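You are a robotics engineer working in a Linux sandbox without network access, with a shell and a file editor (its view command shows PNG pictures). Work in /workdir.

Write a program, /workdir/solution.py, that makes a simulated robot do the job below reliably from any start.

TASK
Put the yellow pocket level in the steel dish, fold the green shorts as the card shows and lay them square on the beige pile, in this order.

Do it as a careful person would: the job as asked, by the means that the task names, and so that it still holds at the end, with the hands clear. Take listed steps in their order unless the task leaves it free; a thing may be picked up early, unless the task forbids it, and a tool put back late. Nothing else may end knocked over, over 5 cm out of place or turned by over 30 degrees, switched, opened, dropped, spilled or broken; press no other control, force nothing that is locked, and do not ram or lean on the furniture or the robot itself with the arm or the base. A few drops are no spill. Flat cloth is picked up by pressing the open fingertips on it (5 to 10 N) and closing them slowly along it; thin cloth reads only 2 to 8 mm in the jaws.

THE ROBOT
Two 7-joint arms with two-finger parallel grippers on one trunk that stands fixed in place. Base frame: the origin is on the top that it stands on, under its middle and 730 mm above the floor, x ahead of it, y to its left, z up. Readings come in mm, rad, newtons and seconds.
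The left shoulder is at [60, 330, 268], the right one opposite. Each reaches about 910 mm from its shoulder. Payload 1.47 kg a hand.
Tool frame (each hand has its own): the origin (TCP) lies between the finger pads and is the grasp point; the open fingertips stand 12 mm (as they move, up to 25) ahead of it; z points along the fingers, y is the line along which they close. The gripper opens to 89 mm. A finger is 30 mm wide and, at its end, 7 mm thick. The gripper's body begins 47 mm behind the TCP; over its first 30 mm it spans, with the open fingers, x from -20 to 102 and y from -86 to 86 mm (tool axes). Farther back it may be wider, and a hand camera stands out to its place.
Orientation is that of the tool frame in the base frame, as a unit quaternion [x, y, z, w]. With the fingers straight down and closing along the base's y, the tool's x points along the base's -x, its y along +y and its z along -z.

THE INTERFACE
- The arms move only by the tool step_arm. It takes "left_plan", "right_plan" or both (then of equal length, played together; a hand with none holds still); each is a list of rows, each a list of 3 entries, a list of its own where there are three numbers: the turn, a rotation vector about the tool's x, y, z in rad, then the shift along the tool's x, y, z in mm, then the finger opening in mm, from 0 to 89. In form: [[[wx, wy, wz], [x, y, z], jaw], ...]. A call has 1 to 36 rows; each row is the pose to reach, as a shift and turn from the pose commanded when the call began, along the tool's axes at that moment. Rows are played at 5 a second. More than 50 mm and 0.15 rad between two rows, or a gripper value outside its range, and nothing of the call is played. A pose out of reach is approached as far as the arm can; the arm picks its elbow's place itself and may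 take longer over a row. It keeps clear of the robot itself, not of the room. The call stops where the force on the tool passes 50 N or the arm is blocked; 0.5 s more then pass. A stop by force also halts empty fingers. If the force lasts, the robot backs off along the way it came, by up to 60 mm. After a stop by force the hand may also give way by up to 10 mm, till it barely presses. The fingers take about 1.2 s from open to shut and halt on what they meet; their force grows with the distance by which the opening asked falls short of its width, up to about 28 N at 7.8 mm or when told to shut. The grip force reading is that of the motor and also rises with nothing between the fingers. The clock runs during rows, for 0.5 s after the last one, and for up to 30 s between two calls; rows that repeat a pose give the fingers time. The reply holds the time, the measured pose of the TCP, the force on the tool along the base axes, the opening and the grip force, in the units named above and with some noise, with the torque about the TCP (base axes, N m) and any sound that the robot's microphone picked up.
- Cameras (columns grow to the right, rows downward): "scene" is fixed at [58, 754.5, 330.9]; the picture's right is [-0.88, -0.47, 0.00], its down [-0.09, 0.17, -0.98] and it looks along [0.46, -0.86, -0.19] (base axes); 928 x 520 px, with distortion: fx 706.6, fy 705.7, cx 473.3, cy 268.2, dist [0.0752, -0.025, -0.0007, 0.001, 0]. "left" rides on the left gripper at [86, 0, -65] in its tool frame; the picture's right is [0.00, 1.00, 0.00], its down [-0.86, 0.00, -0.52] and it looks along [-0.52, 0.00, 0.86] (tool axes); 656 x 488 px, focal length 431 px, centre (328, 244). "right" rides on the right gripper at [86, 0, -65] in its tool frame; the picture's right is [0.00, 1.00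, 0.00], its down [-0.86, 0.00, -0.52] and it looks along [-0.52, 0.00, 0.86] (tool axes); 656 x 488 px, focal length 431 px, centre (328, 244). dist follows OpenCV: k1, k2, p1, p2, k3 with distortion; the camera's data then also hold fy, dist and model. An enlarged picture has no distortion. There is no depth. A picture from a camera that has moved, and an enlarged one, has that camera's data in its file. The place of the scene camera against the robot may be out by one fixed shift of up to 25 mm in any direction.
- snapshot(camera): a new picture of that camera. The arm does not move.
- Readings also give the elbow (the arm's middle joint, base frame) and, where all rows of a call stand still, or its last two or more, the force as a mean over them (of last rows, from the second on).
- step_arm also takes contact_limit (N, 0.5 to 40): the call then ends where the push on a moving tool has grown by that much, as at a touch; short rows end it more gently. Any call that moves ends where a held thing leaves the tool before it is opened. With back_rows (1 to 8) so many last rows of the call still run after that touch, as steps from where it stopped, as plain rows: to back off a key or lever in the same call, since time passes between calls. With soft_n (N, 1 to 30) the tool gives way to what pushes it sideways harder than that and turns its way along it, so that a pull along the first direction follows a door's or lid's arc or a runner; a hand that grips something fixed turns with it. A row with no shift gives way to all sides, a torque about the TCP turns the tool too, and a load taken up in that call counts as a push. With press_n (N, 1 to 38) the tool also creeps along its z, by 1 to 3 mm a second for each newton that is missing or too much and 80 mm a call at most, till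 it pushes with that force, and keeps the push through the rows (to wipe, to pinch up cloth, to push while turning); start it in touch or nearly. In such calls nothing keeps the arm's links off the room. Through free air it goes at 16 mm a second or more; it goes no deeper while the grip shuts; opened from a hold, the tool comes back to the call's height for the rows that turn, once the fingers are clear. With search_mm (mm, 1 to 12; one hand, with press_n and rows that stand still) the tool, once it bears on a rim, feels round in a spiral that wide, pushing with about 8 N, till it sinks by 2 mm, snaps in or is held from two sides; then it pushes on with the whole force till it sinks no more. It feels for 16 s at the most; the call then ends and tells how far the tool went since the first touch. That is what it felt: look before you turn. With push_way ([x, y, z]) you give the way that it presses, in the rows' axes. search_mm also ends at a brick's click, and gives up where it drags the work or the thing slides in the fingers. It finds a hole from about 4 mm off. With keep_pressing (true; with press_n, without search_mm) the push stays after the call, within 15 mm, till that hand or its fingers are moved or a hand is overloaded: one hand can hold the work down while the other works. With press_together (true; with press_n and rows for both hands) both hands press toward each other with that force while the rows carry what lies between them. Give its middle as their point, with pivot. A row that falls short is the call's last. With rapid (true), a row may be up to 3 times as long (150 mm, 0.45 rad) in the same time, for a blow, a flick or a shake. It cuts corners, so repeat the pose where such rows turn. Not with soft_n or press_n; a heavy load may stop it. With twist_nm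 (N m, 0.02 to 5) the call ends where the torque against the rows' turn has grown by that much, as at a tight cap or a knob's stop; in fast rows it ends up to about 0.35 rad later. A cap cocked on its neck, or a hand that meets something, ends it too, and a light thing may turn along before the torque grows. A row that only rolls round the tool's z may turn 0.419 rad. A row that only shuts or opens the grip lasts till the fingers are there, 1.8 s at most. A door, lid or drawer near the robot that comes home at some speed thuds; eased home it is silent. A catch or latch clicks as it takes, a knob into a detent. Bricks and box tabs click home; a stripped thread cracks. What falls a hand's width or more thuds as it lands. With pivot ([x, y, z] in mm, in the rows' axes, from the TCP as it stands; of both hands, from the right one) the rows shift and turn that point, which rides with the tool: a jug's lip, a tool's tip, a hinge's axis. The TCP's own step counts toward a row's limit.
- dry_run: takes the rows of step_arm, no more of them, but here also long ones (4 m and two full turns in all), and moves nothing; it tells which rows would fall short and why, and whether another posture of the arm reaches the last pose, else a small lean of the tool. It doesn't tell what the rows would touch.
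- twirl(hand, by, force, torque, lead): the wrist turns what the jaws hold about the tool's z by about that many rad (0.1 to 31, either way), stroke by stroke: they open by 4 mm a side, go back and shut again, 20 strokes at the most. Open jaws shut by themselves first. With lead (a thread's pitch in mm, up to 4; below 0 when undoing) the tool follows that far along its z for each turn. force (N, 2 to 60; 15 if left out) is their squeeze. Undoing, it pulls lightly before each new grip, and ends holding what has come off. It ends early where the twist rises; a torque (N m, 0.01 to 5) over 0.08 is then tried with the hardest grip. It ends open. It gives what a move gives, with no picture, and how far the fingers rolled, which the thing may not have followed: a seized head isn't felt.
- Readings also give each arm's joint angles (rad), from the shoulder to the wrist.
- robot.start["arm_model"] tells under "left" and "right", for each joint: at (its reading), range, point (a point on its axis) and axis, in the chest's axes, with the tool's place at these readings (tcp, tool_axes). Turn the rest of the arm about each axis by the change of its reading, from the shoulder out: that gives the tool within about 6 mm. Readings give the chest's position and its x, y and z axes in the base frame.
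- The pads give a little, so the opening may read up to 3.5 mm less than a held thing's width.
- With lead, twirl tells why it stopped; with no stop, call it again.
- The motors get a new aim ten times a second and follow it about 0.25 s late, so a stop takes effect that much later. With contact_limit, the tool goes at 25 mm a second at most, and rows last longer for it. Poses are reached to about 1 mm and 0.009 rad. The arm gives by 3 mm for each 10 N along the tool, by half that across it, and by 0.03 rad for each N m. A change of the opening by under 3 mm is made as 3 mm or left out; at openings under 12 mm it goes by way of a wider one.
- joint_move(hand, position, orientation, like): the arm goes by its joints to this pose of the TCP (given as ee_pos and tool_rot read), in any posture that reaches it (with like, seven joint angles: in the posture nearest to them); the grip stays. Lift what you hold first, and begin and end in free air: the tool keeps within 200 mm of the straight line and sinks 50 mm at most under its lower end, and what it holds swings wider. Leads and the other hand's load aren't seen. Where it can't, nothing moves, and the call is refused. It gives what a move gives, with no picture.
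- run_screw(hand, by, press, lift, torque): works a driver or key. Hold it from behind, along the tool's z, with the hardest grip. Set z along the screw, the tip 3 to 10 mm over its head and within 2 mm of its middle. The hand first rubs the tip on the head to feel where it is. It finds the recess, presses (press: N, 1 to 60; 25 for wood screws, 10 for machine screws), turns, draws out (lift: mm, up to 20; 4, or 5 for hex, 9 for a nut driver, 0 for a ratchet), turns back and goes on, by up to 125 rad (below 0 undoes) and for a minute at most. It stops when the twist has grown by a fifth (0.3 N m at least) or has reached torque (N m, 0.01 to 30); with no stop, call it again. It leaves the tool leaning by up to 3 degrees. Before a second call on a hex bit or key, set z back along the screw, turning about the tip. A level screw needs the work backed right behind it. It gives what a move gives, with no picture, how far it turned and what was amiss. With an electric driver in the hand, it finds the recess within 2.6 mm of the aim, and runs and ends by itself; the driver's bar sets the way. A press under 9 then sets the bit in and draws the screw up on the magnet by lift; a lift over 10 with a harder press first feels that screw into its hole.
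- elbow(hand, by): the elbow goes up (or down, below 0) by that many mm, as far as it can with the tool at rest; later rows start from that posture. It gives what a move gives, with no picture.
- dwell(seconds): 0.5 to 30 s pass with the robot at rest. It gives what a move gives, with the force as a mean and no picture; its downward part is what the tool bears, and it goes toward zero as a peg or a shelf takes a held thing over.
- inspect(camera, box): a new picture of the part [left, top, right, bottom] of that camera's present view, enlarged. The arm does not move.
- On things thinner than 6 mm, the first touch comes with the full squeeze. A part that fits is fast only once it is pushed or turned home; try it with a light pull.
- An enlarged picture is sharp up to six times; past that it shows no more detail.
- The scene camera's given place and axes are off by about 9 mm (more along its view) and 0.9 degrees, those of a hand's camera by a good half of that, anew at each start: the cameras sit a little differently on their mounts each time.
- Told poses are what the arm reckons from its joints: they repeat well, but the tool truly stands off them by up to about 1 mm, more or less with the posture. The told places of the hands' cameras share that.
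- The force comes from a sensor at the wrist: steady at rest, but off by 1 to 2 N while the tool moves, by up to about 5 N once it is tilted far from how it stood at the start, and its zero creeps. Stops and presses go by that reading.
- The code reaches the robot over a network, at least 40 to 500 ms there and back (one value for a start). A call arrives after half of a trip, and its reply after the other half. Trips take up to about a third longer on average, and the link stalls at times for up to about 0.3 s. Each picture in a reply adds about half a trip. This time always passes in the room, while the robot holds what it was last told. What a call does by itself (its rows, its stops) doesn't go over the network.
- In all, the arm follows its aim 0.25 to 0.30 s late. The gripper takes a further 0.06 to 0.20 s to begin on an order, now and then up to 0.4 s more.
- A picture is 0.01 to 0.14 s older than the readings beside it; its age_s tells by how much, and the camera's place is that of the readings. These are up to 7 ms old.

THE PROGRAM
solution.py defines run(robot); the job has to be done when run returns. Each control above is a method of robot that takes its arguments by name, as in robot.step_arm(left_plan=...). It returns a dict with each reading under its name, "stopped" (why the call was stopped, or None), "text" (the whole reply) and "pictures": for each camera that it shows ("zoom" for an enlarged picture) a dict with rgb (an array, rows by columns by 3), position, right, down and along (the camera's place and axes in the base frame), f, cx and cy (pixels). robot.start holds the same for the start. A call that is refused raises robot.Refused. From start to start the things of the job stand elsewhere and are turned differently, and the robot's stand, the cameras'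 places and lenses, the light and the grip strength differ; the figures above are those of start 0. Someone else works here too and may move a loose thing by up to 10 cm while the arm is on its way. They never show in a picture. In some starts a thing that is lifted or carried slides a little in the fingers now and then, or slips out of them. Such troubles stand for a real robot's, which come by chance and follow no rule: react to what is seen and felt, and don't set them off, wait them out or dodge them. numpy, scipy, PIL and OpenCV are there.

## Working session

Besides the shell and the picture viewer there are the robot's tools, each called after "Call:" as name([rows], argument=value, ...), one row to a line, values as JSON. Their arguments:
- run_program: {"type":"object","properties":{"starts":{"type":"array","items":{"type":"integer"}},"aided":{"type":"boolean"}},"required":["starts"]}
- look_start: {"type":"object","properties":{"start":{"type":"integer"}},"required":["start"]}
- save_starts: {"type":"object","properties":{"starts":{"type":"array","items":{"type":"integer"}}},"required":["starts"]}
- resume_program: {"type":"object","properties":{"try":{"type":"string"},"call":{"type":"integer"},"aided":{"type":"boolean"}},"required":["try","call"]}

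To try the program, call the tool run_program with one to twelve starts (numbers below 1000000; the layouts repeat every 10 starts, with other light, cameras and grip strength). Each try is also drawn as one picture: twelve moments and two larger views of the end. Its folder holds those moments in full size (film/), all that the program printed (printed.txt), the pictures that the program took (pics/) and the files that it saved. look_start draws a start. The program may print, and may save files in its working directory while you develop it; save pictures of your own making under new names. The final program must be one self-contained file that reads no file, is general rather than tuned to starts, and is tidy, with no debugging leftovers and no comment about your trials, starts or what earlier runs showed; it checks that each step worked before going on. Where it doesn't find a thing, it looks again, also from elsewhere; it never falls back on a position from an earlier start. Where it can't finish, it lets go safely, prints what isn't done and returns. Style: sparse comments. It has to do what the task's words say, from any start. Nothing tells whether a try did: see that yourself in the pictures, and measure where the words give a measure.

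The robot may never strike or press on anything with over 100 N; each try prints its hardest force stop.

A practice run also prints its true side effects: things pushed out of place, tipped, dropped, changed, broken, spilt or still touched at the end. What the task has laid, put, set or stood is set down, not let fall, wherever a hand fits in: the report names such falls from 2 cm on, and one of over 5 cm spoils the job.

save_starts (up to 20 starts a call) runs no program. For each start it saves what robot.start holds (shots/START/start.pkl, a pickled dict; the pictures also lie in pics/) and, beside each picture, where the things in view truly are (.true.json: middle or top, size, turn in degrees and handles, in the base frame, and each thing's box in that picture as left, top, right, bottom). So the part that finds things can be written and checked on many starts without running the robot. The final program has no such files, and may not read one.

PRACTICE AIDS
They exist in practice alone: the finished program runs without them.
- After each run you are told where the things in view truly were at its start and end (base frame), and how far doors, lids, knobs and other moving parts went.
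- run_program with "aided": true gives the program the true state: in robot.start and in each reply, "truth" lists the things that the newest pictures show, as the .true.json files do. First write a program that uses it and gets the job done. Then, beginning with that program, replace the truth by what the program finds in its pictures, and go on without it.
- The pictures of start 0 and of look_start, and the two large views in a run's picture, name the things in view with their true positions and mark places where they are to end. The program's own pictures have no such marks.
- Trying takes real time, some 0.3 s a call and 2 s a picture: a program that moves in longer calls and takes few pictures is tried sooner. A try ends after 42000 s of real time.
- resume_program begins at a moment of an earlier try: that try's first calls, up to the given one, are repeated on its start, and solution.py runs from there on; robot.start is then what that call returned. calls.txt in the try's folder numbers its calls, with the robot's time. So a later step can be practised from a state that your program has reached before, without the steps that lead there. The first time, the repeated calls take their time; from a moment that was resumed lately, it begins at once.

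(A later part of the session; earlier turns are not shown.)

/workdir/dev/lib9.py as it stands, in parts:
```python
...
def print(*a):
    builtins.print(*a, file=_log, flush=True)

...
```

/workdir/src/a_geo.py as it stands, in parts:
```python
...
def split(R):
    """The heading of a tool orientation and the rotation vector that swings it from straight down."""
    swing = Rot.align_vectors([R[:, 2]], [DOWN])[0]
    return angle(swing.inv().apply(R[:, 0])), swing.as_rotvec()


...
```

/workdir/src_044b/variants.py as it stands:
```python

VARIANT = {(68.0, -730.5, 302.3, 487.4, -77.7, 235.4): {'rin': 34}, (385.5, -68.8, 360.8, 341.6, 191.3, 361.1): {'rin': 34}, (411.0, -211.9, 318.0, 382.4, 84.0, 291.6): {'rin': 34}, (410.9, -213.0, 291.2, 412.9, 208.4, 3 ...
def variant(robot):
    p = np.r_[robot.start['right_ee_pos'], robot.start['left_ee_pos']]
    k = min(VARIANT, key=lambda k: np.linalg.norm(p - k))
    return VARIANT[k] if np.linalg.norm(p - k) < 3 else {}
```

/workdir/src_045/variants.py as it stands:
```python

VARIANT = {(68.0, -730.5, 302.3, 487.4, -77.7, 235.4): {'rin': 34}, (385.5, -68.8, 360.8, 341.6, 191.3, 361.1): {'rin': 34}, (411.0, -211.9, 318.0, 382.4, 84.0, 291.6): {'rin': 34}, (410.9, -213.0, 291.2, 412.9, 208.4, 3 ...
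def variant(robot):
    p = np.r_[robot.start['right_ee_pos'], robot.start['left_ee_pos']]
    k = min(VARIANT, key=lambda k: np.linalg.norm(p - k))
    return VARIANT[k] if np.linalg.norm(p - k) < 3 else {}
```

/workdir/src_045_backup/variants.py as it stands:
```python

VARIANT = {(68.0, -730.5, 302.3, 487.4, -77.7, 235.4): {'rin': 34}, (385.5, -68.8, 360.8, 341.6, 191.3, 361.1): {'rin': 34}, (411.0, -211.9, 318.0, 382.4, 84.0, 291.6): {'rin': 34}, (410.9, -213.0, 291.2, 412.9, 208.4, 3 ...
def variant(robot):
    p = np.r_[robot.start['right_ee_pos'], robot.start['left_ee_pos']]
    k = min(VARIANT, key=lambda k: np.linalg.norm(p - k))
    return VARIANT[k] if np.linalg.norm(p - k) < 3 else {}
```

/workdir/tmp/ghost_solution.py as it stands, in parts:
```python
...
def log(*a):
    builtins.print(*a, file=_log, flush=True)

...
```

View /workdir/tmp/a.png

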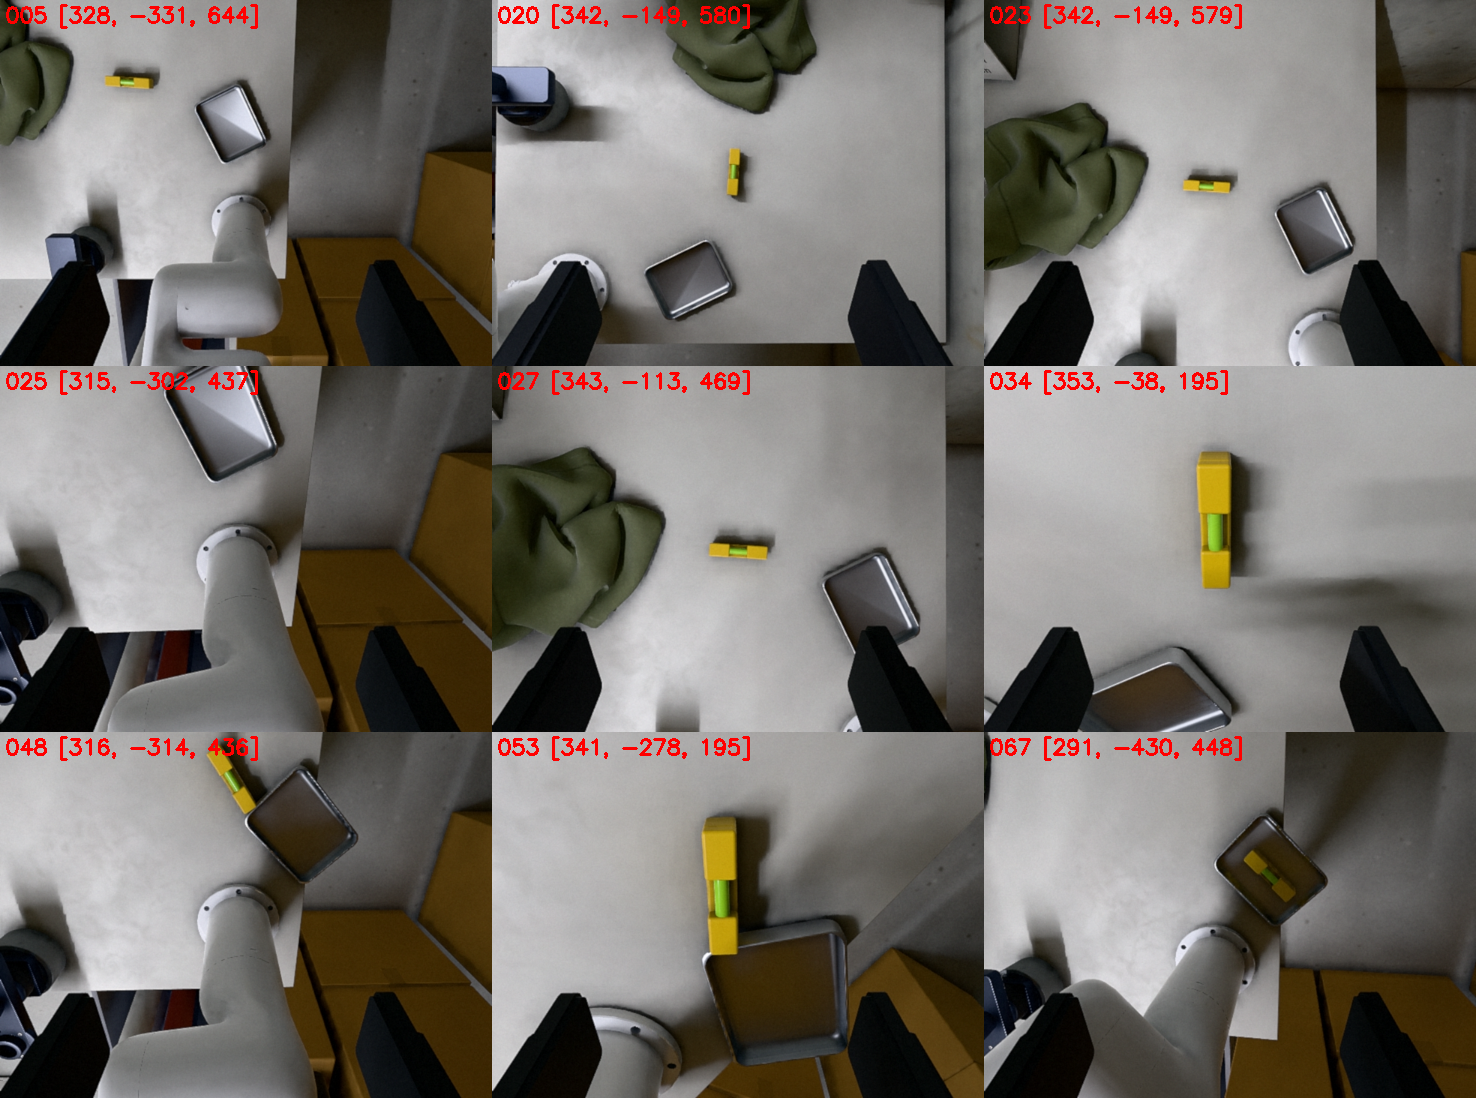

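```bash
cd /workdir; python3 - <<'E'
import glob,re
n=0;odd=[]
for f in sorted(glob.glob('/workdir/runs/*/log.txt')):
    L=open(f).read().split('\n'); idx=[i for i,l in enumerate(L) if 'level carried' in l]
    n+=bool(idx)
    if len(idx)>1 or any(' g0.' in L[i] for i in idx):
        print('==',f[14:-8])
        for l in L[:idx[-1]+4]:
            if re.match(r'level |   level|   !!',l): print('     ',l[:125])
print(n)
E
```

```text
== 020_start21
      level (382,-75,137.7) dish (152,-170,10.0) [160.5 197. ]
         level gripped t=26.3 real=74 | l [376, -78, 29] g0.0 F[0.1, 0.0, 0.1]
         level carried t=26.3 real=74 | l [376, -78, 29] g0.0 F[0.1, 0.0, 0.1]
      level (436,-128,138.0) dish (152,-170,10.0) [202.  241.5]
         level gripped t=44.2 real=121 | l [427, -128, 29] g17.9 F[0.0, 0.0, 0.2]
         level carried t=50.3 real=144 | l [154, -170, 33] g17.9 F[0.9, -0.4, 2.8]
      level (155,-171,10.0) dish (152,-168,10.0) [-30.4 -35.6]
== 020_start28
      level (158,-174,45.2) dish (414,-312,0.0) [201.6 223.3]
         !! None right hand out of reach, approached as far as the arm can: row 1 (row 1: the arm would meet the robot's body; shor
         level gripped t=20.4 real=76 | r [152, -168, 64] g0.0 F[-0.1, -0.1, 0.1]
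         level carried t=20.4 real=76 | r [152, -168, 64] g0.0 F[-0.1, -0.1, 0.1]
      level (90,-137,47.9) dish (414,-312,0.0) [280.4 298.2]
         !! None right hand out of reach, approached as far as the arm can: row 1 (row 1: the arm would meet the robot's body; shor
         level gripped t=34.2 real=119 | r [84, -130, 56] g0.0 F[0.1, -0.3, -0.1]
         level carried t=34.2 real=119 | r [84, -130, 56] g0.0 F[0.1, -0.3, -0.1]
      level (92,-138,45.8) dish (414,-312,0.0) [276.5 296.6]
         !! None right hand out of reach, approached as far as the arm can: row 1 (row 1: the arm would meet the robot's body; shor
         level gripped t=46.7 real=156 | r [86, -132, 58] g0.0 F[0.1, 0.2, 0.2]
         level carried t=46.7 real=156 | r [86, -132, 58] g0.0 F[0.1, 0.2, 0.2]
      level (92,-138,45.9) dish (414,-312,0.0) [276.5 296.6]
         !! None right hand out of reach, approached as far as the arm can: row 1 (row 1: the arm would meet the robot's body; shor
         level gripped t=60.1 real=194 | r [86, -133, 61] g0.0 F[0.2, -0.3, 0.2]
         level carried t=60.1 real=194 | r [86, -133, 61] g0.0 F[0.2, -0.3, 0.2]
      level (92,-139,45.9) dish (414,-312,0.0) [276.4 296.5]
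         !! None right hand out of reach, approached as far as the arm can: row 1 (row 1: the arm would meet the robot's body; shor
         level gripped t=73.2 real=230 | r [85, -132, 61] g0.0 F[0.1, -0.2, 0.1]
         level carried t=73.2 real=230 | r [85, -132, 61] g0.0 F[0.1, -0.2, 0.1]
      level (92,-139,45.8) dish (414,-312,0.0) [276.9 297.2]
         !! None right hand out of reach, approached as far as the arm can: row 1 (row 1: the arm would meet the robot's body; shor
         level gripped t=86.5 real=273 | r [85, -132, 57] g0.0 F[0.2, 0.1, 0.1]
         level carried t=86.5 real=273 | r [85, -132, 57] g0.0 F[0.2, 0.1, 0.1]
      level (92,-138,46.2) dish (414,-312,0.0) [276.7 296.5]
== 022_start29
      level (54,-169,144.7) dish (320,-274,10.0) [235.4 174. ]
         level gripped t=21.2 real=65 | r [64, -171, 29] g0.0 F[0.1, 0.0, 0.0]
         level carried t=21.2 real=65 | r [64, -171, 29] g0.0 F[0.1, 0.0, 0.0]
      level (-32,-186,144.6) dish (320,-274,10.0) [313.5 255.6]
         level gripped t=42.8 real=127 | r [-26, -184, 29] g18.0 F[-0.1, -0.5, 1.8]
         !! stopped in row 1 (right hand): the force on the tool changed by as much as was asked; the commanded pose now lies on th
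         level carried t=48.9 real=158 | r [320, -274, 38] g18.0 F[-0.2, 0.3, 0.0]
      level (319,-275,10.1) dish (320,-274,10.0) [-34.1 -31.9]
== 023_start28
      level (146,-169,45.0) dish (402,-308,0.0) [201.6 223.2]
         !! None right hand out of reach, approached as far as the arm can: row 1 (row 1: the arm would meet the robot's body; shor
         level gripped t=48.8 real=166 | r [139, -174, 58] g0.0 F[0.1, -0.1, 0.1]
         level carried t=48.8 real=166 | r [139, -174, 58] g0.0 F[0.1, -0.1, 0.1]
      level (146,-170,45.7) dish (402,-308,0.0) [202.2 223.4]
         !! None right hand out of reach, approached as far as the arm can: row 1 (row 1: the arm would meet the robot's body; shor
         level gripped t=65.1 real=219 | r [141, -174, 59] g0.0 F[0.0, -0.2, 0.2]
         level carried t=65.1 real=219 | r [141, -174, 59] g0.0 F[0.0, -0.2, 0.2]
      level (146,-169,45.8) dish (402,-308,0.0) [202.  222.9]
         !! None right hand out of reach, approached as far as the arm can: row 1 (row 1: the arm would meet the robot's body; shor
         level gripped t=81.4 real=269 | r [140, -175, 62] g0.0 F[0.2, 0.1, 0.2]
         level carried t=81.4 real=269 | r [140, -175, 62] g0.0 F[0.2, 0.1, 0.2]
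      level (146,-170,44.8) dish (402,-308,0.0) [201.7 223.7]
         !! None right hand out of reach, approached as far as the arm can: row 1 (row 1: the arm would meet the robot's body; shor
         level gripped t=97.8 real=314 | r [140, -174, 58] g0.0 F[0.0, -0.2, 0.2]
         level carried t=97.8 real=314 | r [140, -174, 58] g0.0 F[0.0, -0.2, 0.2]
      level (146,-169,45.0) dish (402,-308,0.0) [201.8 223.7]
         !! None right hand out of reach, approached as far as the arm can: row 1 (row 1: the arm would meet the robot's body; shor
         level gripped t=114.1 real=358 | r [139, -174, 60] g0.0 F[0.1, -0.1, 0.1]
         level carried t=114.1 real=358 | r [139, -174, 60] g0.0 F[0.1, -0.1, 0.1]
      level (146,-170,45.8) dish (402,-308,0.0) [201.9 222.8]
         !! None right hand out of reach, approached as far as the arm can: row 1 (row 1: the arm would meet the robot's body; shor
         level gripped t=130.7 real=410 | r [140, -173, 58] g0.0 F[0.2, -0.3, 0.1]
         level carried t=130.7 real=410 | r [140, -173, 58] g0.0 F[0.2, -0.3, 0.1]
== 023_start33
      level (223,-82,154.0) dish (320,-244,90.0) [134.3  84.8]
         level gripped t=45.3 real=154 | r [222, -80, 29] g0.0 F[-0.2, 0.2, 0.1]
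         level carried t=45.3 real=154 | r [222, -80, 29] g0.0 F[-0.2, 0.2, 0.1]
      level (152,-85,154.1) dish (320,-244,90.0) [182.4 120. ]
         level gripped t=63.5 real=211 | r [151, -85, 28] g18.0 F[-0.2, -0.2, 0.4]
         level carried t=68.4 real=234 | r [321, -243, 33] g18.0 F[0.4, -0.3, 0.4]
      level (320,-240,90.1) dish (320,-244,90.0) [-29. -37.]
== 023_start36
      level (280,-71,35.8) dish (322,-272,160.0) [153.4 115.9]
         level gripped t=42.5 real=145 | r [272, -66, 29] g18.1 F[0.0, -0.2, 0.1]
         !! stopped in row 1 (right hand): the force on the tool changed by as much as was asked; the commanded pose now lies on th
         level carried t=47.1 real=168 | r [322, -271, 45] g18.1 F[-0.2, 0.2, 0.7]
      level (323,-271,159.1) dish (318,-332,160.0) [9.2 8.1]
         level gripped t=63.3 real=224 | r [321, -269, 30] g20.7 F[-0.7, 0.2, 2.2]
         level carried t=66.8 real=241 | r [319, -333, 32] g20.7 F[0.0, 0.0, -2.0]
== 023_start38
      level (144,-167,45.9) dish (402,-312,0.0) [207.6 227.2]
         !! None right hand out of reach, approached as far as the arm can: row 1 (row 1: the arm would meet the robot's body; shor
         level gripped t=45.6 real=160 | r [146, -166, 62] g2.8 F[-0.1, -0.1, 0.2]
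         level carried t=45.6 real=160 | r [146, -166, 62] g2.8 F[-0.1, -0.1, 0.2]
      level (145,-168,45.1) dish (404,-312,0.0) [207.5 228.2]
         !! None right hand out of reach, approached as far as the arm can: row 1 (row 1: the arm would meet the robot's body; shor
         level gripped t=61.7 real=210 | r [144, -166, 63] g0.0 F[-0.5, 0.3, 0.1]
         level carried t=61.7 real=210 | r [144, -166, 63] g0.0 F[-0.5, 0.3, 0.1]
      level (144,-167,45.7) dish (404,-312,0.0) [208.9 228.8]
         !! None right hand out of reach, approached as far as the arm can: row 1 (row 1: the arm would meet the robot's body; shor
         level gripped t=77.0 real=259 | r [145, -166, 61] g0.0 F[0.0, 0.3, 0.2]
         level carried t=77.0 real=259 | r [145, -166, 61] g0.0 F[0.0, 0.3, 0.2]
      level (143,-167,47.5) dish (404,-312,0.0) [210.3 228.5]
         !! None right hand out of reach, approached as far as the arm can: row 1 (row 1: the arm would meet the robot's body; shor
         level gripped t=92.8 real=306 | r [145, -166, 63] g0.0 F[-0.1, 0.2, 0.3]
         level carried t=92.8 real=306 | r [145, -166, 63] g0.0 F[-0.1, 0.2, 0.3]
      level (144,-168,45.8) dish (402,-312,0.0) [206.9 226.5]
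         !! None right hand out of reach, approached as far as the arm can: row 1 (row 1: the arm would meet the robot's body; shor
         level gripped t=108.6 real=348 | r [146, -167, 63] g0.0 F[0.3, 0.2, -0.2]
         level carried t=108.6 real=348 | r [146, -167, 63] g0.0 F[0.3, 0.2, -0.2]
      level (143,-167,48.1) dish (404,-312,0.0) [211.4 228.8]
         !! None right hand out of reach, approached as far as the arm can: row 1 (row 1: the arm would meet the robot's body; shor
         level gripped t=124.4 real=395 | r [146, -168, 64] g0.0 F[-0.4, -0.1, -0.1]
         level carried t=124.4 real=395 | r [146, -168, 64] g0.0 F[-0.4, -0.1, -0.1]
== 023_start39
      level (61,-172,144.4) dish (324,-274,10.0) [232.1 170.9]
         level gripped t=49.3 real=169 | r [65, -173, 30] g18.0 F[-0.1, 0.2, -0.2]
         !! stopped in row 1 (right hand): the force on the tool changed by as much as was asked; the commanded pose now lies on th
         level carried t=55.8 real=196 | r [324, -274, 52] g18.0 F[0.2, -0.1, 0.4]
      level (326,-276,15.6) dish (380,-328,15.0) [14.4 15. ]
         level gripped t=74.8 real=262 | r [333, -275, 29] g20.9 F[-0.3, 0.2, 0.3]
         level carried t=78.8 real=283 | r [392, -325, 32] g20.9 F[0.1, 0.2, -1.9]
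      level (382,-326,15.6) dish (434,-376,15.0) [12.4 12.4]
         level gripped t=98.4 real=340 | r [391, -325, 29] g20.9 F[0.2, 0.1, 2.2]
         level carried t=102.2 real=355 | r [446, -372, 32] g20.9 F[0.0, 0.3, -1.9]
      level (437,-373,14.9) dish (490,-422,15.0) [11.1 12.6]
         level gripped t=121.8 real=421 | r [444, -373, 29] g20.9 F[0.2, 0.2, 1.7]
         level carried t=125.5 real=441 | r [502, -420, 31] g20.9 F[0.1, 0.4, -2.2]
== 024_start28
      level (145,-170,45.4) dish (400,-308,0.0) [200.9 222.4]
         level gripped t=49.5 real=166 | r [139, -175, 29] g0.0 F[0.0, -0.2, 0.2]
         level carried t=49.5 real=166 | r [139, -175, 29] g0.0 F[0.0, -0.2, 0.2]
      level (99,-103,43.1) dish (400,-308,0.0) [276.5 291.5]
         level gripped t=67.1 real=214 | r [90, -106, 30] g18.0 F[0.1, -0.2, 0.2]
         !! stopped in row 1 (right hand): the force on the tool changed by as much as was asked; the commanded pose now lies on th
         level carried t=73.9 real=240 | r [400, -306, 33] g18.0 F[0.6, 0.0, 0.7]
      level (407,-307,179.9) dish (400,-308,0.0) [-40.1 -25.9]
== 024_start34
      level (240,-125,55.2) dish (386,-216,165.0) [ 94.  110.6]
         level gripped t=45.0 real=140 | r [241, -125, 29] g18.0 F[0.3, -0.4, -0.1]
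         !! stopped in row 6 (right hand): the held thing left the tool; the commanded pose is now the measured one
         level carried t=46.6 real=146 | r [296, -159, 80] g0.0 F[0.3, -0.1, -0.2]
      level (256,-147,59.6) dish (396,-218,165.0) [81.4 97.4]
         level gripped t=60.5 real=184 | r [259, -148, 30] g18.0 F[0.1, -0.5, 3.4]
         !! stopped in row 5 (right hand): the held thing left the tool; the commanded pose is now the measured one
         level carried t=62.0 real=190 | r [293, -166, 80] g0.0 F[0.0, -0.1, -0.4]
      level (274,-155,71.0) dish (396,-216,165.0) [66.7 70.5]
         level gripped t=76.6 real=231 | r [279, -156, 28] g18.0 F[0.1, -0.2, -0.1]
         level carried t=82.8 real=256 | r [397, -215, 32] g18.0 F[0.6, 0.6, 2.4]
      level (397,-217,165.4) dish (396,-218,165.0) [-33.5 -32.5]
== 024_start38
      level (143,-166,47.1) dish (404,-312,0.0) [210.6 229. ]
         level gripped t=46.8 real=160 | r [146, -168, 29] g17.9 F[0.1, 0.0, 0.5]
         !! stopped in row 6 (right hand): the held thing left the tool; the commanded pose is now the measured one
         level carried t=48.5 real=166 | r [236, -219, 80] g0.0 F[0.3, 0.5, 0.1]
      level (190,-209,81.5) dish (404,-312,0.0) [167.3 155.4]
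         level gripped t=62.5 real=206 | r [187, -204, 30] g31.1 F[0.1, 0.3, 2.0]
         !! stopped in row 1 (right hand): the force on the tool changed by as much as was asked; the commanded pose now lies on th
         level carried t=69.1 real=229 | r [404, -313, 34] g31.1 F[-0.4, 0.0, -0.3]
      level (399,-310,0.0) dish (404,-312,0.0) [-38. -28.]
== 026_start120
      level (278,-402,145.5) dish (404,-610,155.0) [191.3 132.3]
         level gripped t=47.3 real=134 | r [271, -397, 29] g18.0 F[0.0, 0.1, -0.2]
         !! stopped in row 1 (right hand): the force on the tool changed by as much as was asked; the commanded pose now lies on th
         level carried t=52.2 real=152 | r [406, -610, 64] g18.0 F[0.1, -0.2, -0.5]
      level (413,-615,156.6) dish (412,-678,155.0) [6.6 8.4]
         level gripped t=65.9 real=193 | r [407, -611, 47] g18.0 F[-0.1, 0.2, -0.1]
         level carried t=70.5 real=210 | r [412, -678, 51] g18.0 F[-0.3, 0.1, 0.6]
      level (416,-682,155.6) dish (412,-678,155.0) [-38.8 -27.2]
== 026_start121
      level (375,-70,138.4) dish (150,-168,10.0) [157.5 193.9]
         level gripped t=43.8 real=123 | r [373, -67, 29] g0.0 F[0.0, 0.2, 0.2]
         level carried t=43.8 real=123 | r [373, -67, 29] g0.0 F[0.0, 0.2, 0.2]
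      level (300,-38,139.3) dish (150,-168,10.0) [114.8 128.7]
         level gripped t=61.0 real=174 | r [299, -44, 28] g18.0 F[0.2, 0.1, 0.1]
         !! stopped in row 1 (right hand): the force on the tool changed by as much as was asked; the commanded pose now lies on th
         level carried t=68.8 real=212 | r [150, -168, 36] g18.0 F[-0.6, -0.6, 0.7]
      level (143,-169,9.5) dish (150,-168,10.0) [-39.7 -26.4]
== 028_start140
      level (279,-401,145.1) dish (410,-606,155.0) [192.4 132.4]
         level gripped t=46.4 real=98 | r [278, -398, 29] g0.0 F[0.2, -0.4, -0.1]
         level carried t=46.4 real=98 | r [278, -398, 29] g0.0 F[0.2, -0.4, -0.1]
      level (197,-360,151.7) dish (410,-606,155.0) [277.3 215.9]
         level gripped t=64.3 real=134 | r [203, -349, 30] g18.1 F[0.2, 0.3, 2.1]
         !! stopped in row 1 (right hand): the force on the tool changed by as much as was asked; the commanded pose now lies on th
         !! stopped in row 1 (right hand): the force on the tool changed by as much as was asked; the commanded pose now lies on th
         level carried t=77.8 real=172 | r [201, -350, 30] g18.1 F[0.3, -0.8, 0.3]
      level (199,-351,144.6) dish (410,-606,155.0) [282.5 219.7]
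         !! stopped in row 1 (right hand): the force on the tool changed by as much as was asked; the commanded pose now lies on th
         level gripped t=96.9 real=211 | r [202, -350, 30] g18.1 F[1.7, 2.3, 5.1]
         !! stopped in row 1 (right hand): the force on the tool changed by as much as was asked; the commanded pose now lies on th
         !! stopped in row 1 (right hand): the force on the tool changed by as much as was asked; the commanded pose now lies on th
         !! stopped in row 2 (right hand): the force on the tool changed by as much as was asked; the commanded pose now lies on th
         !! stopped in row 1 (right hand): the force on the tool changed by as much as was asked; the commanded pose now lies on th
         level carried t=112.4 real=256 | r [201, -350, 30] g18.1 F[0.0, -0.5, 1.0]
      level (197,-351,144.6) dish (408,-608,155.0) [284.2 221.5]
      level (197,-350,145.7) dish (408,-608,155.0) [284.6 222.2]
         !! stopped in row 1 (right hand): the force on the tool changed by as much as was asked; the commanded pose now lies on th
         level gripped t=141.9 real=317 | r [198, -351, 30] g18.1 F[1.2, -0.7, 5.6]
         !! stopped in row 1 (right hand): the force on the tool changed by as much as was asked; the commanded pose now lies on th
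         !! stopped in row 1 (right hand): the force on the tool changed by as much as was asked; the commanded pose now lies on th
         !! stopped in row 2 (right hand): the force on the tool changed by as much as was asked; the commanded pose now lies on th
         !! stopped in row 1 (right hand): the force on the tool changed by as much as was asked; the commanded pose now lies on th
         level carried t=157.2 real=360 | r [198, -350, 31] g18.1 F[0.0, -0.1, 1.0]
      level (195,-350,145.9) dish (408,-608,155.0) [285.9 223.4]
         !! stopped in row 1 (right hand): the force on the tool changed by as much as was asked; the commanded pose now lies on th
         level gripped t=176.0 real=400 | r [197, -349, 30] g18.1 F[0.6, 0.7, 4.6]
         !! stopped in row 1 (right hand): the force on the tool changed by as much as was asked; the commanded pose now lies on th
         !! stopped in row 1 (right hand): the force on the tool changed by as much as was asked; the commanded pose now lies on th
         !! stopped in row 2 (right hand): the force on the tool changed by as much as was asked; the commanded pose now lies on th
         !! stopped in row 1 (right hand): the force on the tool changed by as much as was asked; the commanded pose now lies on th
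         level carried t=191.0 real=447 | r [196, -349, 30] g18.1 F[0.2, 0.0, 0.3]
== 028_start141
      level (371,-75,138.3) dish (142,-162,10.0) [156.9 195.1]
         level gripped t=43.2 real=92 | r [370, -66, 29] g18.0 F[0.1, 0.4, 0.3]
         !! stopped in row 1 (right hand): the force on the tool changed by as much as was asked; the commanded pose now lies on th
         !! stopped in row 1 (right hand): the force on the tool changed by as much as was asked; the commanded pose now lies on th
         !! stopped in row 2 (right hand): the force on the tool changed by as much as was asked; the commanded pose now lies on th
         !! stopped in row 1 (right hand): the force on the tool changed by as much as was asked; the commanded pose now lies on th
         level carried t=56.9 real=128 | r [369, -66, 35] g18.0 F[-0.2, 0.4, 0.3]
      level (373,-74,138.7) dish (144,-162,10.0) [157.2 195.7]
         level gripped t=70.9 real=156 | r [369, -65, 30] g18.0 F[-0.2, 0.4, 0.2]
         !! stopped in row 1 (right hand): the force on the tool changed by as much as was asked; the commanded pose now lies on th
         !! stopped in row 1 (right hand): the force on the tool changed by as much as was asked; the commanded pose now lies on th
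         level carried t=77.8 real=174 | r [145, -162, 40] g18.0 F[-0.3, 0.5, -0.9]
      level (149,-162,10.6) dish (144,-162,10.0) [-27.8 -38.3]
== 028_start145
      level (415,-157,72.6) dish (194,-104,25.0) [150.4 146.8]
         level gripped t=56.0 real=113 | r [418, -160, 28] g17.9 F[-0.1, -0.2, 0.1]
         !! stopped in row 1 (right hand): the force on the tool changed by as much as was asked; the commanded pose now lies on th
         !! stopped in row 1 (right hand): the force on the tool changed by as much as was asked; the commanded pose now lies on th
         !! stopped in row 2 (right hand): the force on the tool changed by as much as was asked; the commanded pose now lies on th
         !! stopped in row 1 (right hand): the force on the tool changed by as much as was asked; the commanded pose now lies on th
         level carried t=69.2 real=149 | r [418, -162, 44] g17.9 F[-0.4, -0.5, 0.7]
      level (416,-160,72.6) dish (194,-104,25.0) [151.6 148.9]
         level gripped t=91.2 real=192 | r [419, -165, 30] g17.9 F[-0.3, -0.2, -0.1]
         !! stopped in row 1 (right hand): the force on the tool changed by as much as was asked; the commanded pose now lies on th
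         !! stopped in row 1 (right hand): the force on the tool changed by as much as was asked; the commanded pose now lies on th
         level carried t=98.5 real=213 | r [195, -105, 34] g17.9 F[-0.2, -0.5, 0.9]
      level (197,-102,26.7) dish (194,-104,25.0) [-29.1 -36.9]
== 029_start154
      level (250,-126,55.2) dish (390,-210,165.0) [ 85. 103.]
         level gripped t=53.2 real=116 | r [238, -126, 29] g0.0 F[-0.2, -0.1, 0.1]
         level carried t=53.2 real=116 | r [238, -126, 29] g0.0 F[-0.2, -0.1, 0.1]
      level (252,-208,59.6) dish (388,-212,165.0) [59.2 77.2]
         level gripped t=72.7 real=160 | r [249, -213, 29] g18.1 F[-0.4, 0.2, 0.2]
         level carried t=79.1 real=181 | r [388, -212, 33] g18.1 F[-0.2, 0.0, 2.0]
      level (391,-210,166.5) dish (388,-212,165.0) [-35.2 -30.8]
== 033_start169
      level (55,-167,145.3) dish (328,-270,10.0) [241.  179.8]
         !! stopped in row 1 (right hand): the force on the tool changed by as much as was asked; the commanded pose now lies on th
         level gripped t=47.1 real=152 | r [57, -176, 28] g0.0 F[0.0, 0.2, 0.1]
         level carried t=47.1 real=152 | r [57, -176, 28] g0.0 F[0.0, 0.2, 0.1]
      level (21,-124,143.8) dish (328,-270,10.0) [289.5 226.8]
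         level gripped t=67.7 real=211 | r [19, -125, 29] g17.9 F[-0.1, 0.4, 0.1]
         !! stopped in row 1 (right hand): the force on the tool changed by as much as was asked; the commanded pose now lies on th
         level carried t=76.6 real=248 | r [329, -269, 33] g17.9 F[-0.8, 0.5, 2.8]
      level (329,-265,11.1) dish (326,-272,10.0) [-29.1 -36.9]
== 035_start164
      level (243,-127,55.7) dish (388,-212,165.0) [ 90.5 108.1]
         level gripped t=45.7 real=129 | r [240, -126, 30] g0.0 F[-0.1, 0.2, -0.1]
         level carried t=45.7 real=129 | r [240, -126, 30] g0.0 F[-0.1, 0.2, -0.1]
      level (290,-66,56.0) dish (388,-212,165.0) [111.8  85.9]
         level gripped t=62.0 real=173 | r [289, -66, 29] g17.9 F[0.0, 0.1, -0.1]
         level carried t=68.1 real=199 | r [388, -213, 33] g17.9 F[0.4, 0.1, 0.3]
      level (390,-213,166.2) dish (388,-214,165.0) [-34.6 -31.4]
== 036_start167
      level (198,-183,12.2) dish (342,-238,115.0) [ 46.3 102.6]
         level gripped t=46.3 real=131 | r [195, -184, 29] g0.0 F[0.0, -0.4, 0.0]
         level carried t=46.3 real=131 | r [195, -184, 29] g0.0 F[0.0, -0.4, 0.0]
      level (264,-111,16.3) dish (340,-238,115.0) [77.4 87.1]
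         level gripped t=62.9 real=179 | r [260, -114, 29] g17.9 F[-0.2, -0.5, 0.5]
         !! stopped in row 1 (right hand): the force on the tool changed by as much as was asked; the commanded pose now lies on th
         level carried t=70.6 real=210 | r [340, -238, 33] g17.9 F[-0.1, 0.3, 2.5]
      level (341,-240,114.3) dish (338,-240,115.0) [-34.4 -31.6]
== 036_start175
      level (419,-164,71.8) dish (198,-104,25.0) [151.1 149.3]
         level gripped t=45.5 real=131 | r [414, -161, 29] g17.9 F[-0.1, 0.1, 0.0]
         !! stopped in row 5 (right hand): the held thing left the tool; the commanded pose is now the measured one
         level carried t=47.1 real=137 | r [346, -144, 80] g0.0 F[0.0, 0.2, 0.3]
      level (375,-146,50.2) dish (196,-106,25.0) [119.6  91.4]
         level gripped t=69.1 real=198 | r [377, -142, 29] g30.7 F[-0.3, -0.1, 0.1]
         !! stopped in row 1 (right hand): the force on the tool changed by as much as was asked; the commanded pose now lies on th
         !! stopped in row 1 (right hand): the force on the tool changed by as much as was asked; the commanded pose now lies on th
         level carried t=76.0 real=224 | r [196, -106, 33] g30.7 F[-0.1, 0.0, 0.1]
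      level (191,-109,25.3) dish (194,-106,25.0) [-37. -29.]
== 037_start161
      level (374,-70,138.8) dish (150,-170,10.0) [156.3 192.5]
         level gripped t=50.1 real=105 | r [369, -68, 29] g0.0 F[0.1, 0.5, -0.2]
         level carried t=50.1 real=105 | r [369, -68, 29] g0.0 F[0.1, 0.5, -0.2]
      level (316,2,137.7) dish (150,-170,10.0) [159.4 162.1]
         level gripped t=72.0 real=168 | r [321, -4, 29] g18.1 F[-0.4, -0.1, 3.0]
         !! stopped in row 1 (right hand): the force on the tool changed by as much as was asked; the commanded pose now lies on th
         !! stopped in row 1 (right hand): the force on the tool changed by as much as was asked; the commanded pose now lies on th
         level carried t=81.3 real=205 | r [150, -169, 37] g18.1 F[0.0, -0.6, 1.5]
      level (144,-173,9.9) dish (150,-170,10.0) [-39.2 -26.8]
== 037_start165
      level (418,-162,71.6) dish (190,-108,25.0) [158.1 153. ]
         !! stopped in row 1 (right hand): the force on the tool changed by as much as was asked; the commanded pose now lies on th
         !! stopped in row 1 (right hand): the force on the tool changed by as much as was asked; the commanded pose now lies on th
         level gripped t=56.1 real=121 | r [419, -163, 54] g47.9 F[-0.2, 0.4, 0.7]
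         level carried t=56.1 real=121 | r [419, -163, 54] g47.9 F[-0.2, 0.4, 0.7]
      level (449,-206,75.4) dish (194,-106,25.0) [190.3 201.8]
         level gripped t=78.6 real=182 | r [449, -206, 29] g18.0 F[0.1, 0.1, 0.0]
         level carried t=84.8 real=204 | r [193, -105, 34] g18.0 F[0.2, -0.1, -0.6]
      level (193,-102,25.5) dish (194,-106,25.0) [-32.6 -33.4]
== 039_start186
      level (281,-73,36.5) dish (324,-274,160.0) [153.3 115.7]
         level gripped t=50.4 real=127 | r [273, -67, 28] g0.0 F[-0.2, -0.1, 0.0]
         level carried t=50.4 real=127 | r [273, -67, 28] g0.0 F[-0.2, -0.1, 0.0]
      level (329,-97,35.6) dish (324,-274,160.0) [144.8  92.4]
         level gripped t=69.7 real=174 | r [324, -88, 29] g18.0 F[-0.1, -0.3, 0.3]
         !! stopped in row 1 (right hand): the force on the tool changed by as much as was asked; the commanded pose now lies on th
         !! stopped in row 1 (right hand): the force on the tool changed by as much as was asked; the commanded pose now lies on th
         level carried t=77.3 real=202 | r [324, -272, 33] g18.0 F[-0.2, -0.2, 0.1]
      level (329,-276,159.3) dish (324,-274,160.0) [-38.3 -27.7]
== 041_start202
      level (344,-123,85.8) dish (266,-314,40.0) [155.7  97.8]
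         level gripped t=57.3 real=155 | r [342, -124, 29] g0.0 F[0.0, 0.1, 0.0]
         level carried t=57.3 real=155 | r [342, -124, 29] g0.0 F[0.0, 0.1, 0.0]
      level (263,-123,83.7) dish (266,-314,40.0) [143.6  82.6]
         level gripped t=76.0 real=219 | r [262, -124, 29] g18.2 F[0.0, 0.0, 0.0]
         !! stopped in row 1 (right hand): the force on the tool changed by as much as was asked; the commanded pose now lies on th
         !! stopped in row 1 (right hand): the force on the tool changed by as much as was asked; the commanded pose now lies on th
         level carried t=83.4 real=260 | r [266, -314, 34] g18.2 F[-0.4, 0.0, 0.7]
== 047_start282
      level (347,-124,86.1) dish (270,-318,35.0) [157.1  97.4]
         level gripped t=50.3 real=144 | r [351, -120, 30] g17.9 F[-0.1, 0.3, 0.4]
         !! stopped in row 1 (right hand): the force on the tool changed by as much as was asked; the commanded pose now lies on th
         !! stopped in row 1 (right hand): the force on the tool changed by as much as was asked; the commanded pose now lies on th
         level carried t=56.7 real=166 | r [272, -318, 56] g0.0 F[-0.3, 0.4, -0.3]
      level (268,-325,32.3) dish (210,-414,45.0) [70.5  8. ]
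         level gripped t=71.6 real=208 | r [274, -325, 29] g17.9 F[0.3, 0.3, -0.1]
         !! stopped in row 1 (right hand): the force on the tool changed by as much as was asked; the commanded pose now lies on th
         !! stopped in row 1 (right hand): the force on the tool changed by as much as was asked; the commanded pose now lies on th
         level carried t=77.7 real=236 | r [211, -415, 37] g17.9 F[-0.3, 0.8, -0.6]
150
```

```bash
cd /workdir && ls -la && cmp solution.py final_046.py && echo same && wc -l solution.py && cat build.py
```

```text
total 372
drwxr-xr-x  18 agent agent  4096 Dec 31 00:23 .
drwxr-xr-x  22 root  root   4096 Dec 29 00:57 ..
drwxr-xr-x   2 agent agent  4096 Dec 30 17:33 __pycache__
-rw-r--r--   1 agent agent   748 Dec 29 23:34 build.py
drwxr-xr-x   2 agent agent  4096 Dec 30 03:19 dev
-rw-r--r--   1 agent agent 71057 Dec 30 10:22 final_044.py
-rw-r--r--   1 agent agent 72733 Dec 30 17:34 final_045.py
-rw-r--r--   1 agent agent 73138 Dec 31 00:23 final_046.py
drwxr-xr-x   2 agent agent  4096 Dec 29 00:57 pics
drwxr-xr-x 285 agent agent 12288 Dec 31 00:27 runs
drwxr-xr-x 104 agent agent  4096 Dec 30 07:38 shots
-rw-r--r--   1 agent agent 73138 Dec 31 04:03 solution.py
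drwxr-xr-x   2 agent agent  4096 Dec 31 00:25 src
drwxr-xr-x   2 agent agent  4096 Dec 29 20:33 src_029
drwxr-xr-x   2 agent agent  4096 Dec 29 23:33 src_036
drwxr-xr-x   2 agent agent  4096 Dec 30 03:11 src_039
drwxr-xr-x   2 agent agent  4096 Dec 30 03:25 src_040
drwxr-xr-x   2 agent agent  4096 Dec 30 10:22 src_044
drwxr-xr-x   2 agent agent  4096 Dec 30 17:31 src_044b
drwxr-xr-x   2 agent agent  4096 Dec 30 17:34 src_045
drwxr-xr-x   2 agent agent  4096 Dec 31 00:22 src_045_backup
drwxr-xr-x   3 agent agent  4096 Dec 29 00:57 start0
drwxr-xr-x   2 agent agent  4096 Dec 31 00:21 tmp
same
1496 solution.py
import sys,re,ast
parts=['a_geo','b_see','c_cloth','d_arms','e_site','f_job']
s=''.join(open(f'/workdir/src/{p}.py').read() for p in parts)
mode=sys.argv[1]
if mode=='final':
    s=''.join(l for l in s.splitlines(True) if not l.rstrip().endswith('#dev'))
    s=re.sub(r'V\.get\("\w+", ([^()]*)\)',r'\1',s).replace('**pressing(press)','press_n=press')
    assert not re.search(r'\bV\.get|GHOST|pressing\(|\blog\(',s.replace('np.log(','')), re.findall(r'.*(?:V\.get|GHOST|pressing\(|[^.]\blog\().*',s)
else:
    s+=open('/workdir/src/z_dev.py').read()+open('/workdir/src/variants.py').read()
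    if mode=='ghost': s=s.replace('\nGHOST = False','\nGHOST = True')
ast.parse(s)
open('/workdir/solution.py','w').write(s); print('ok',len(s.splitlines()))
```

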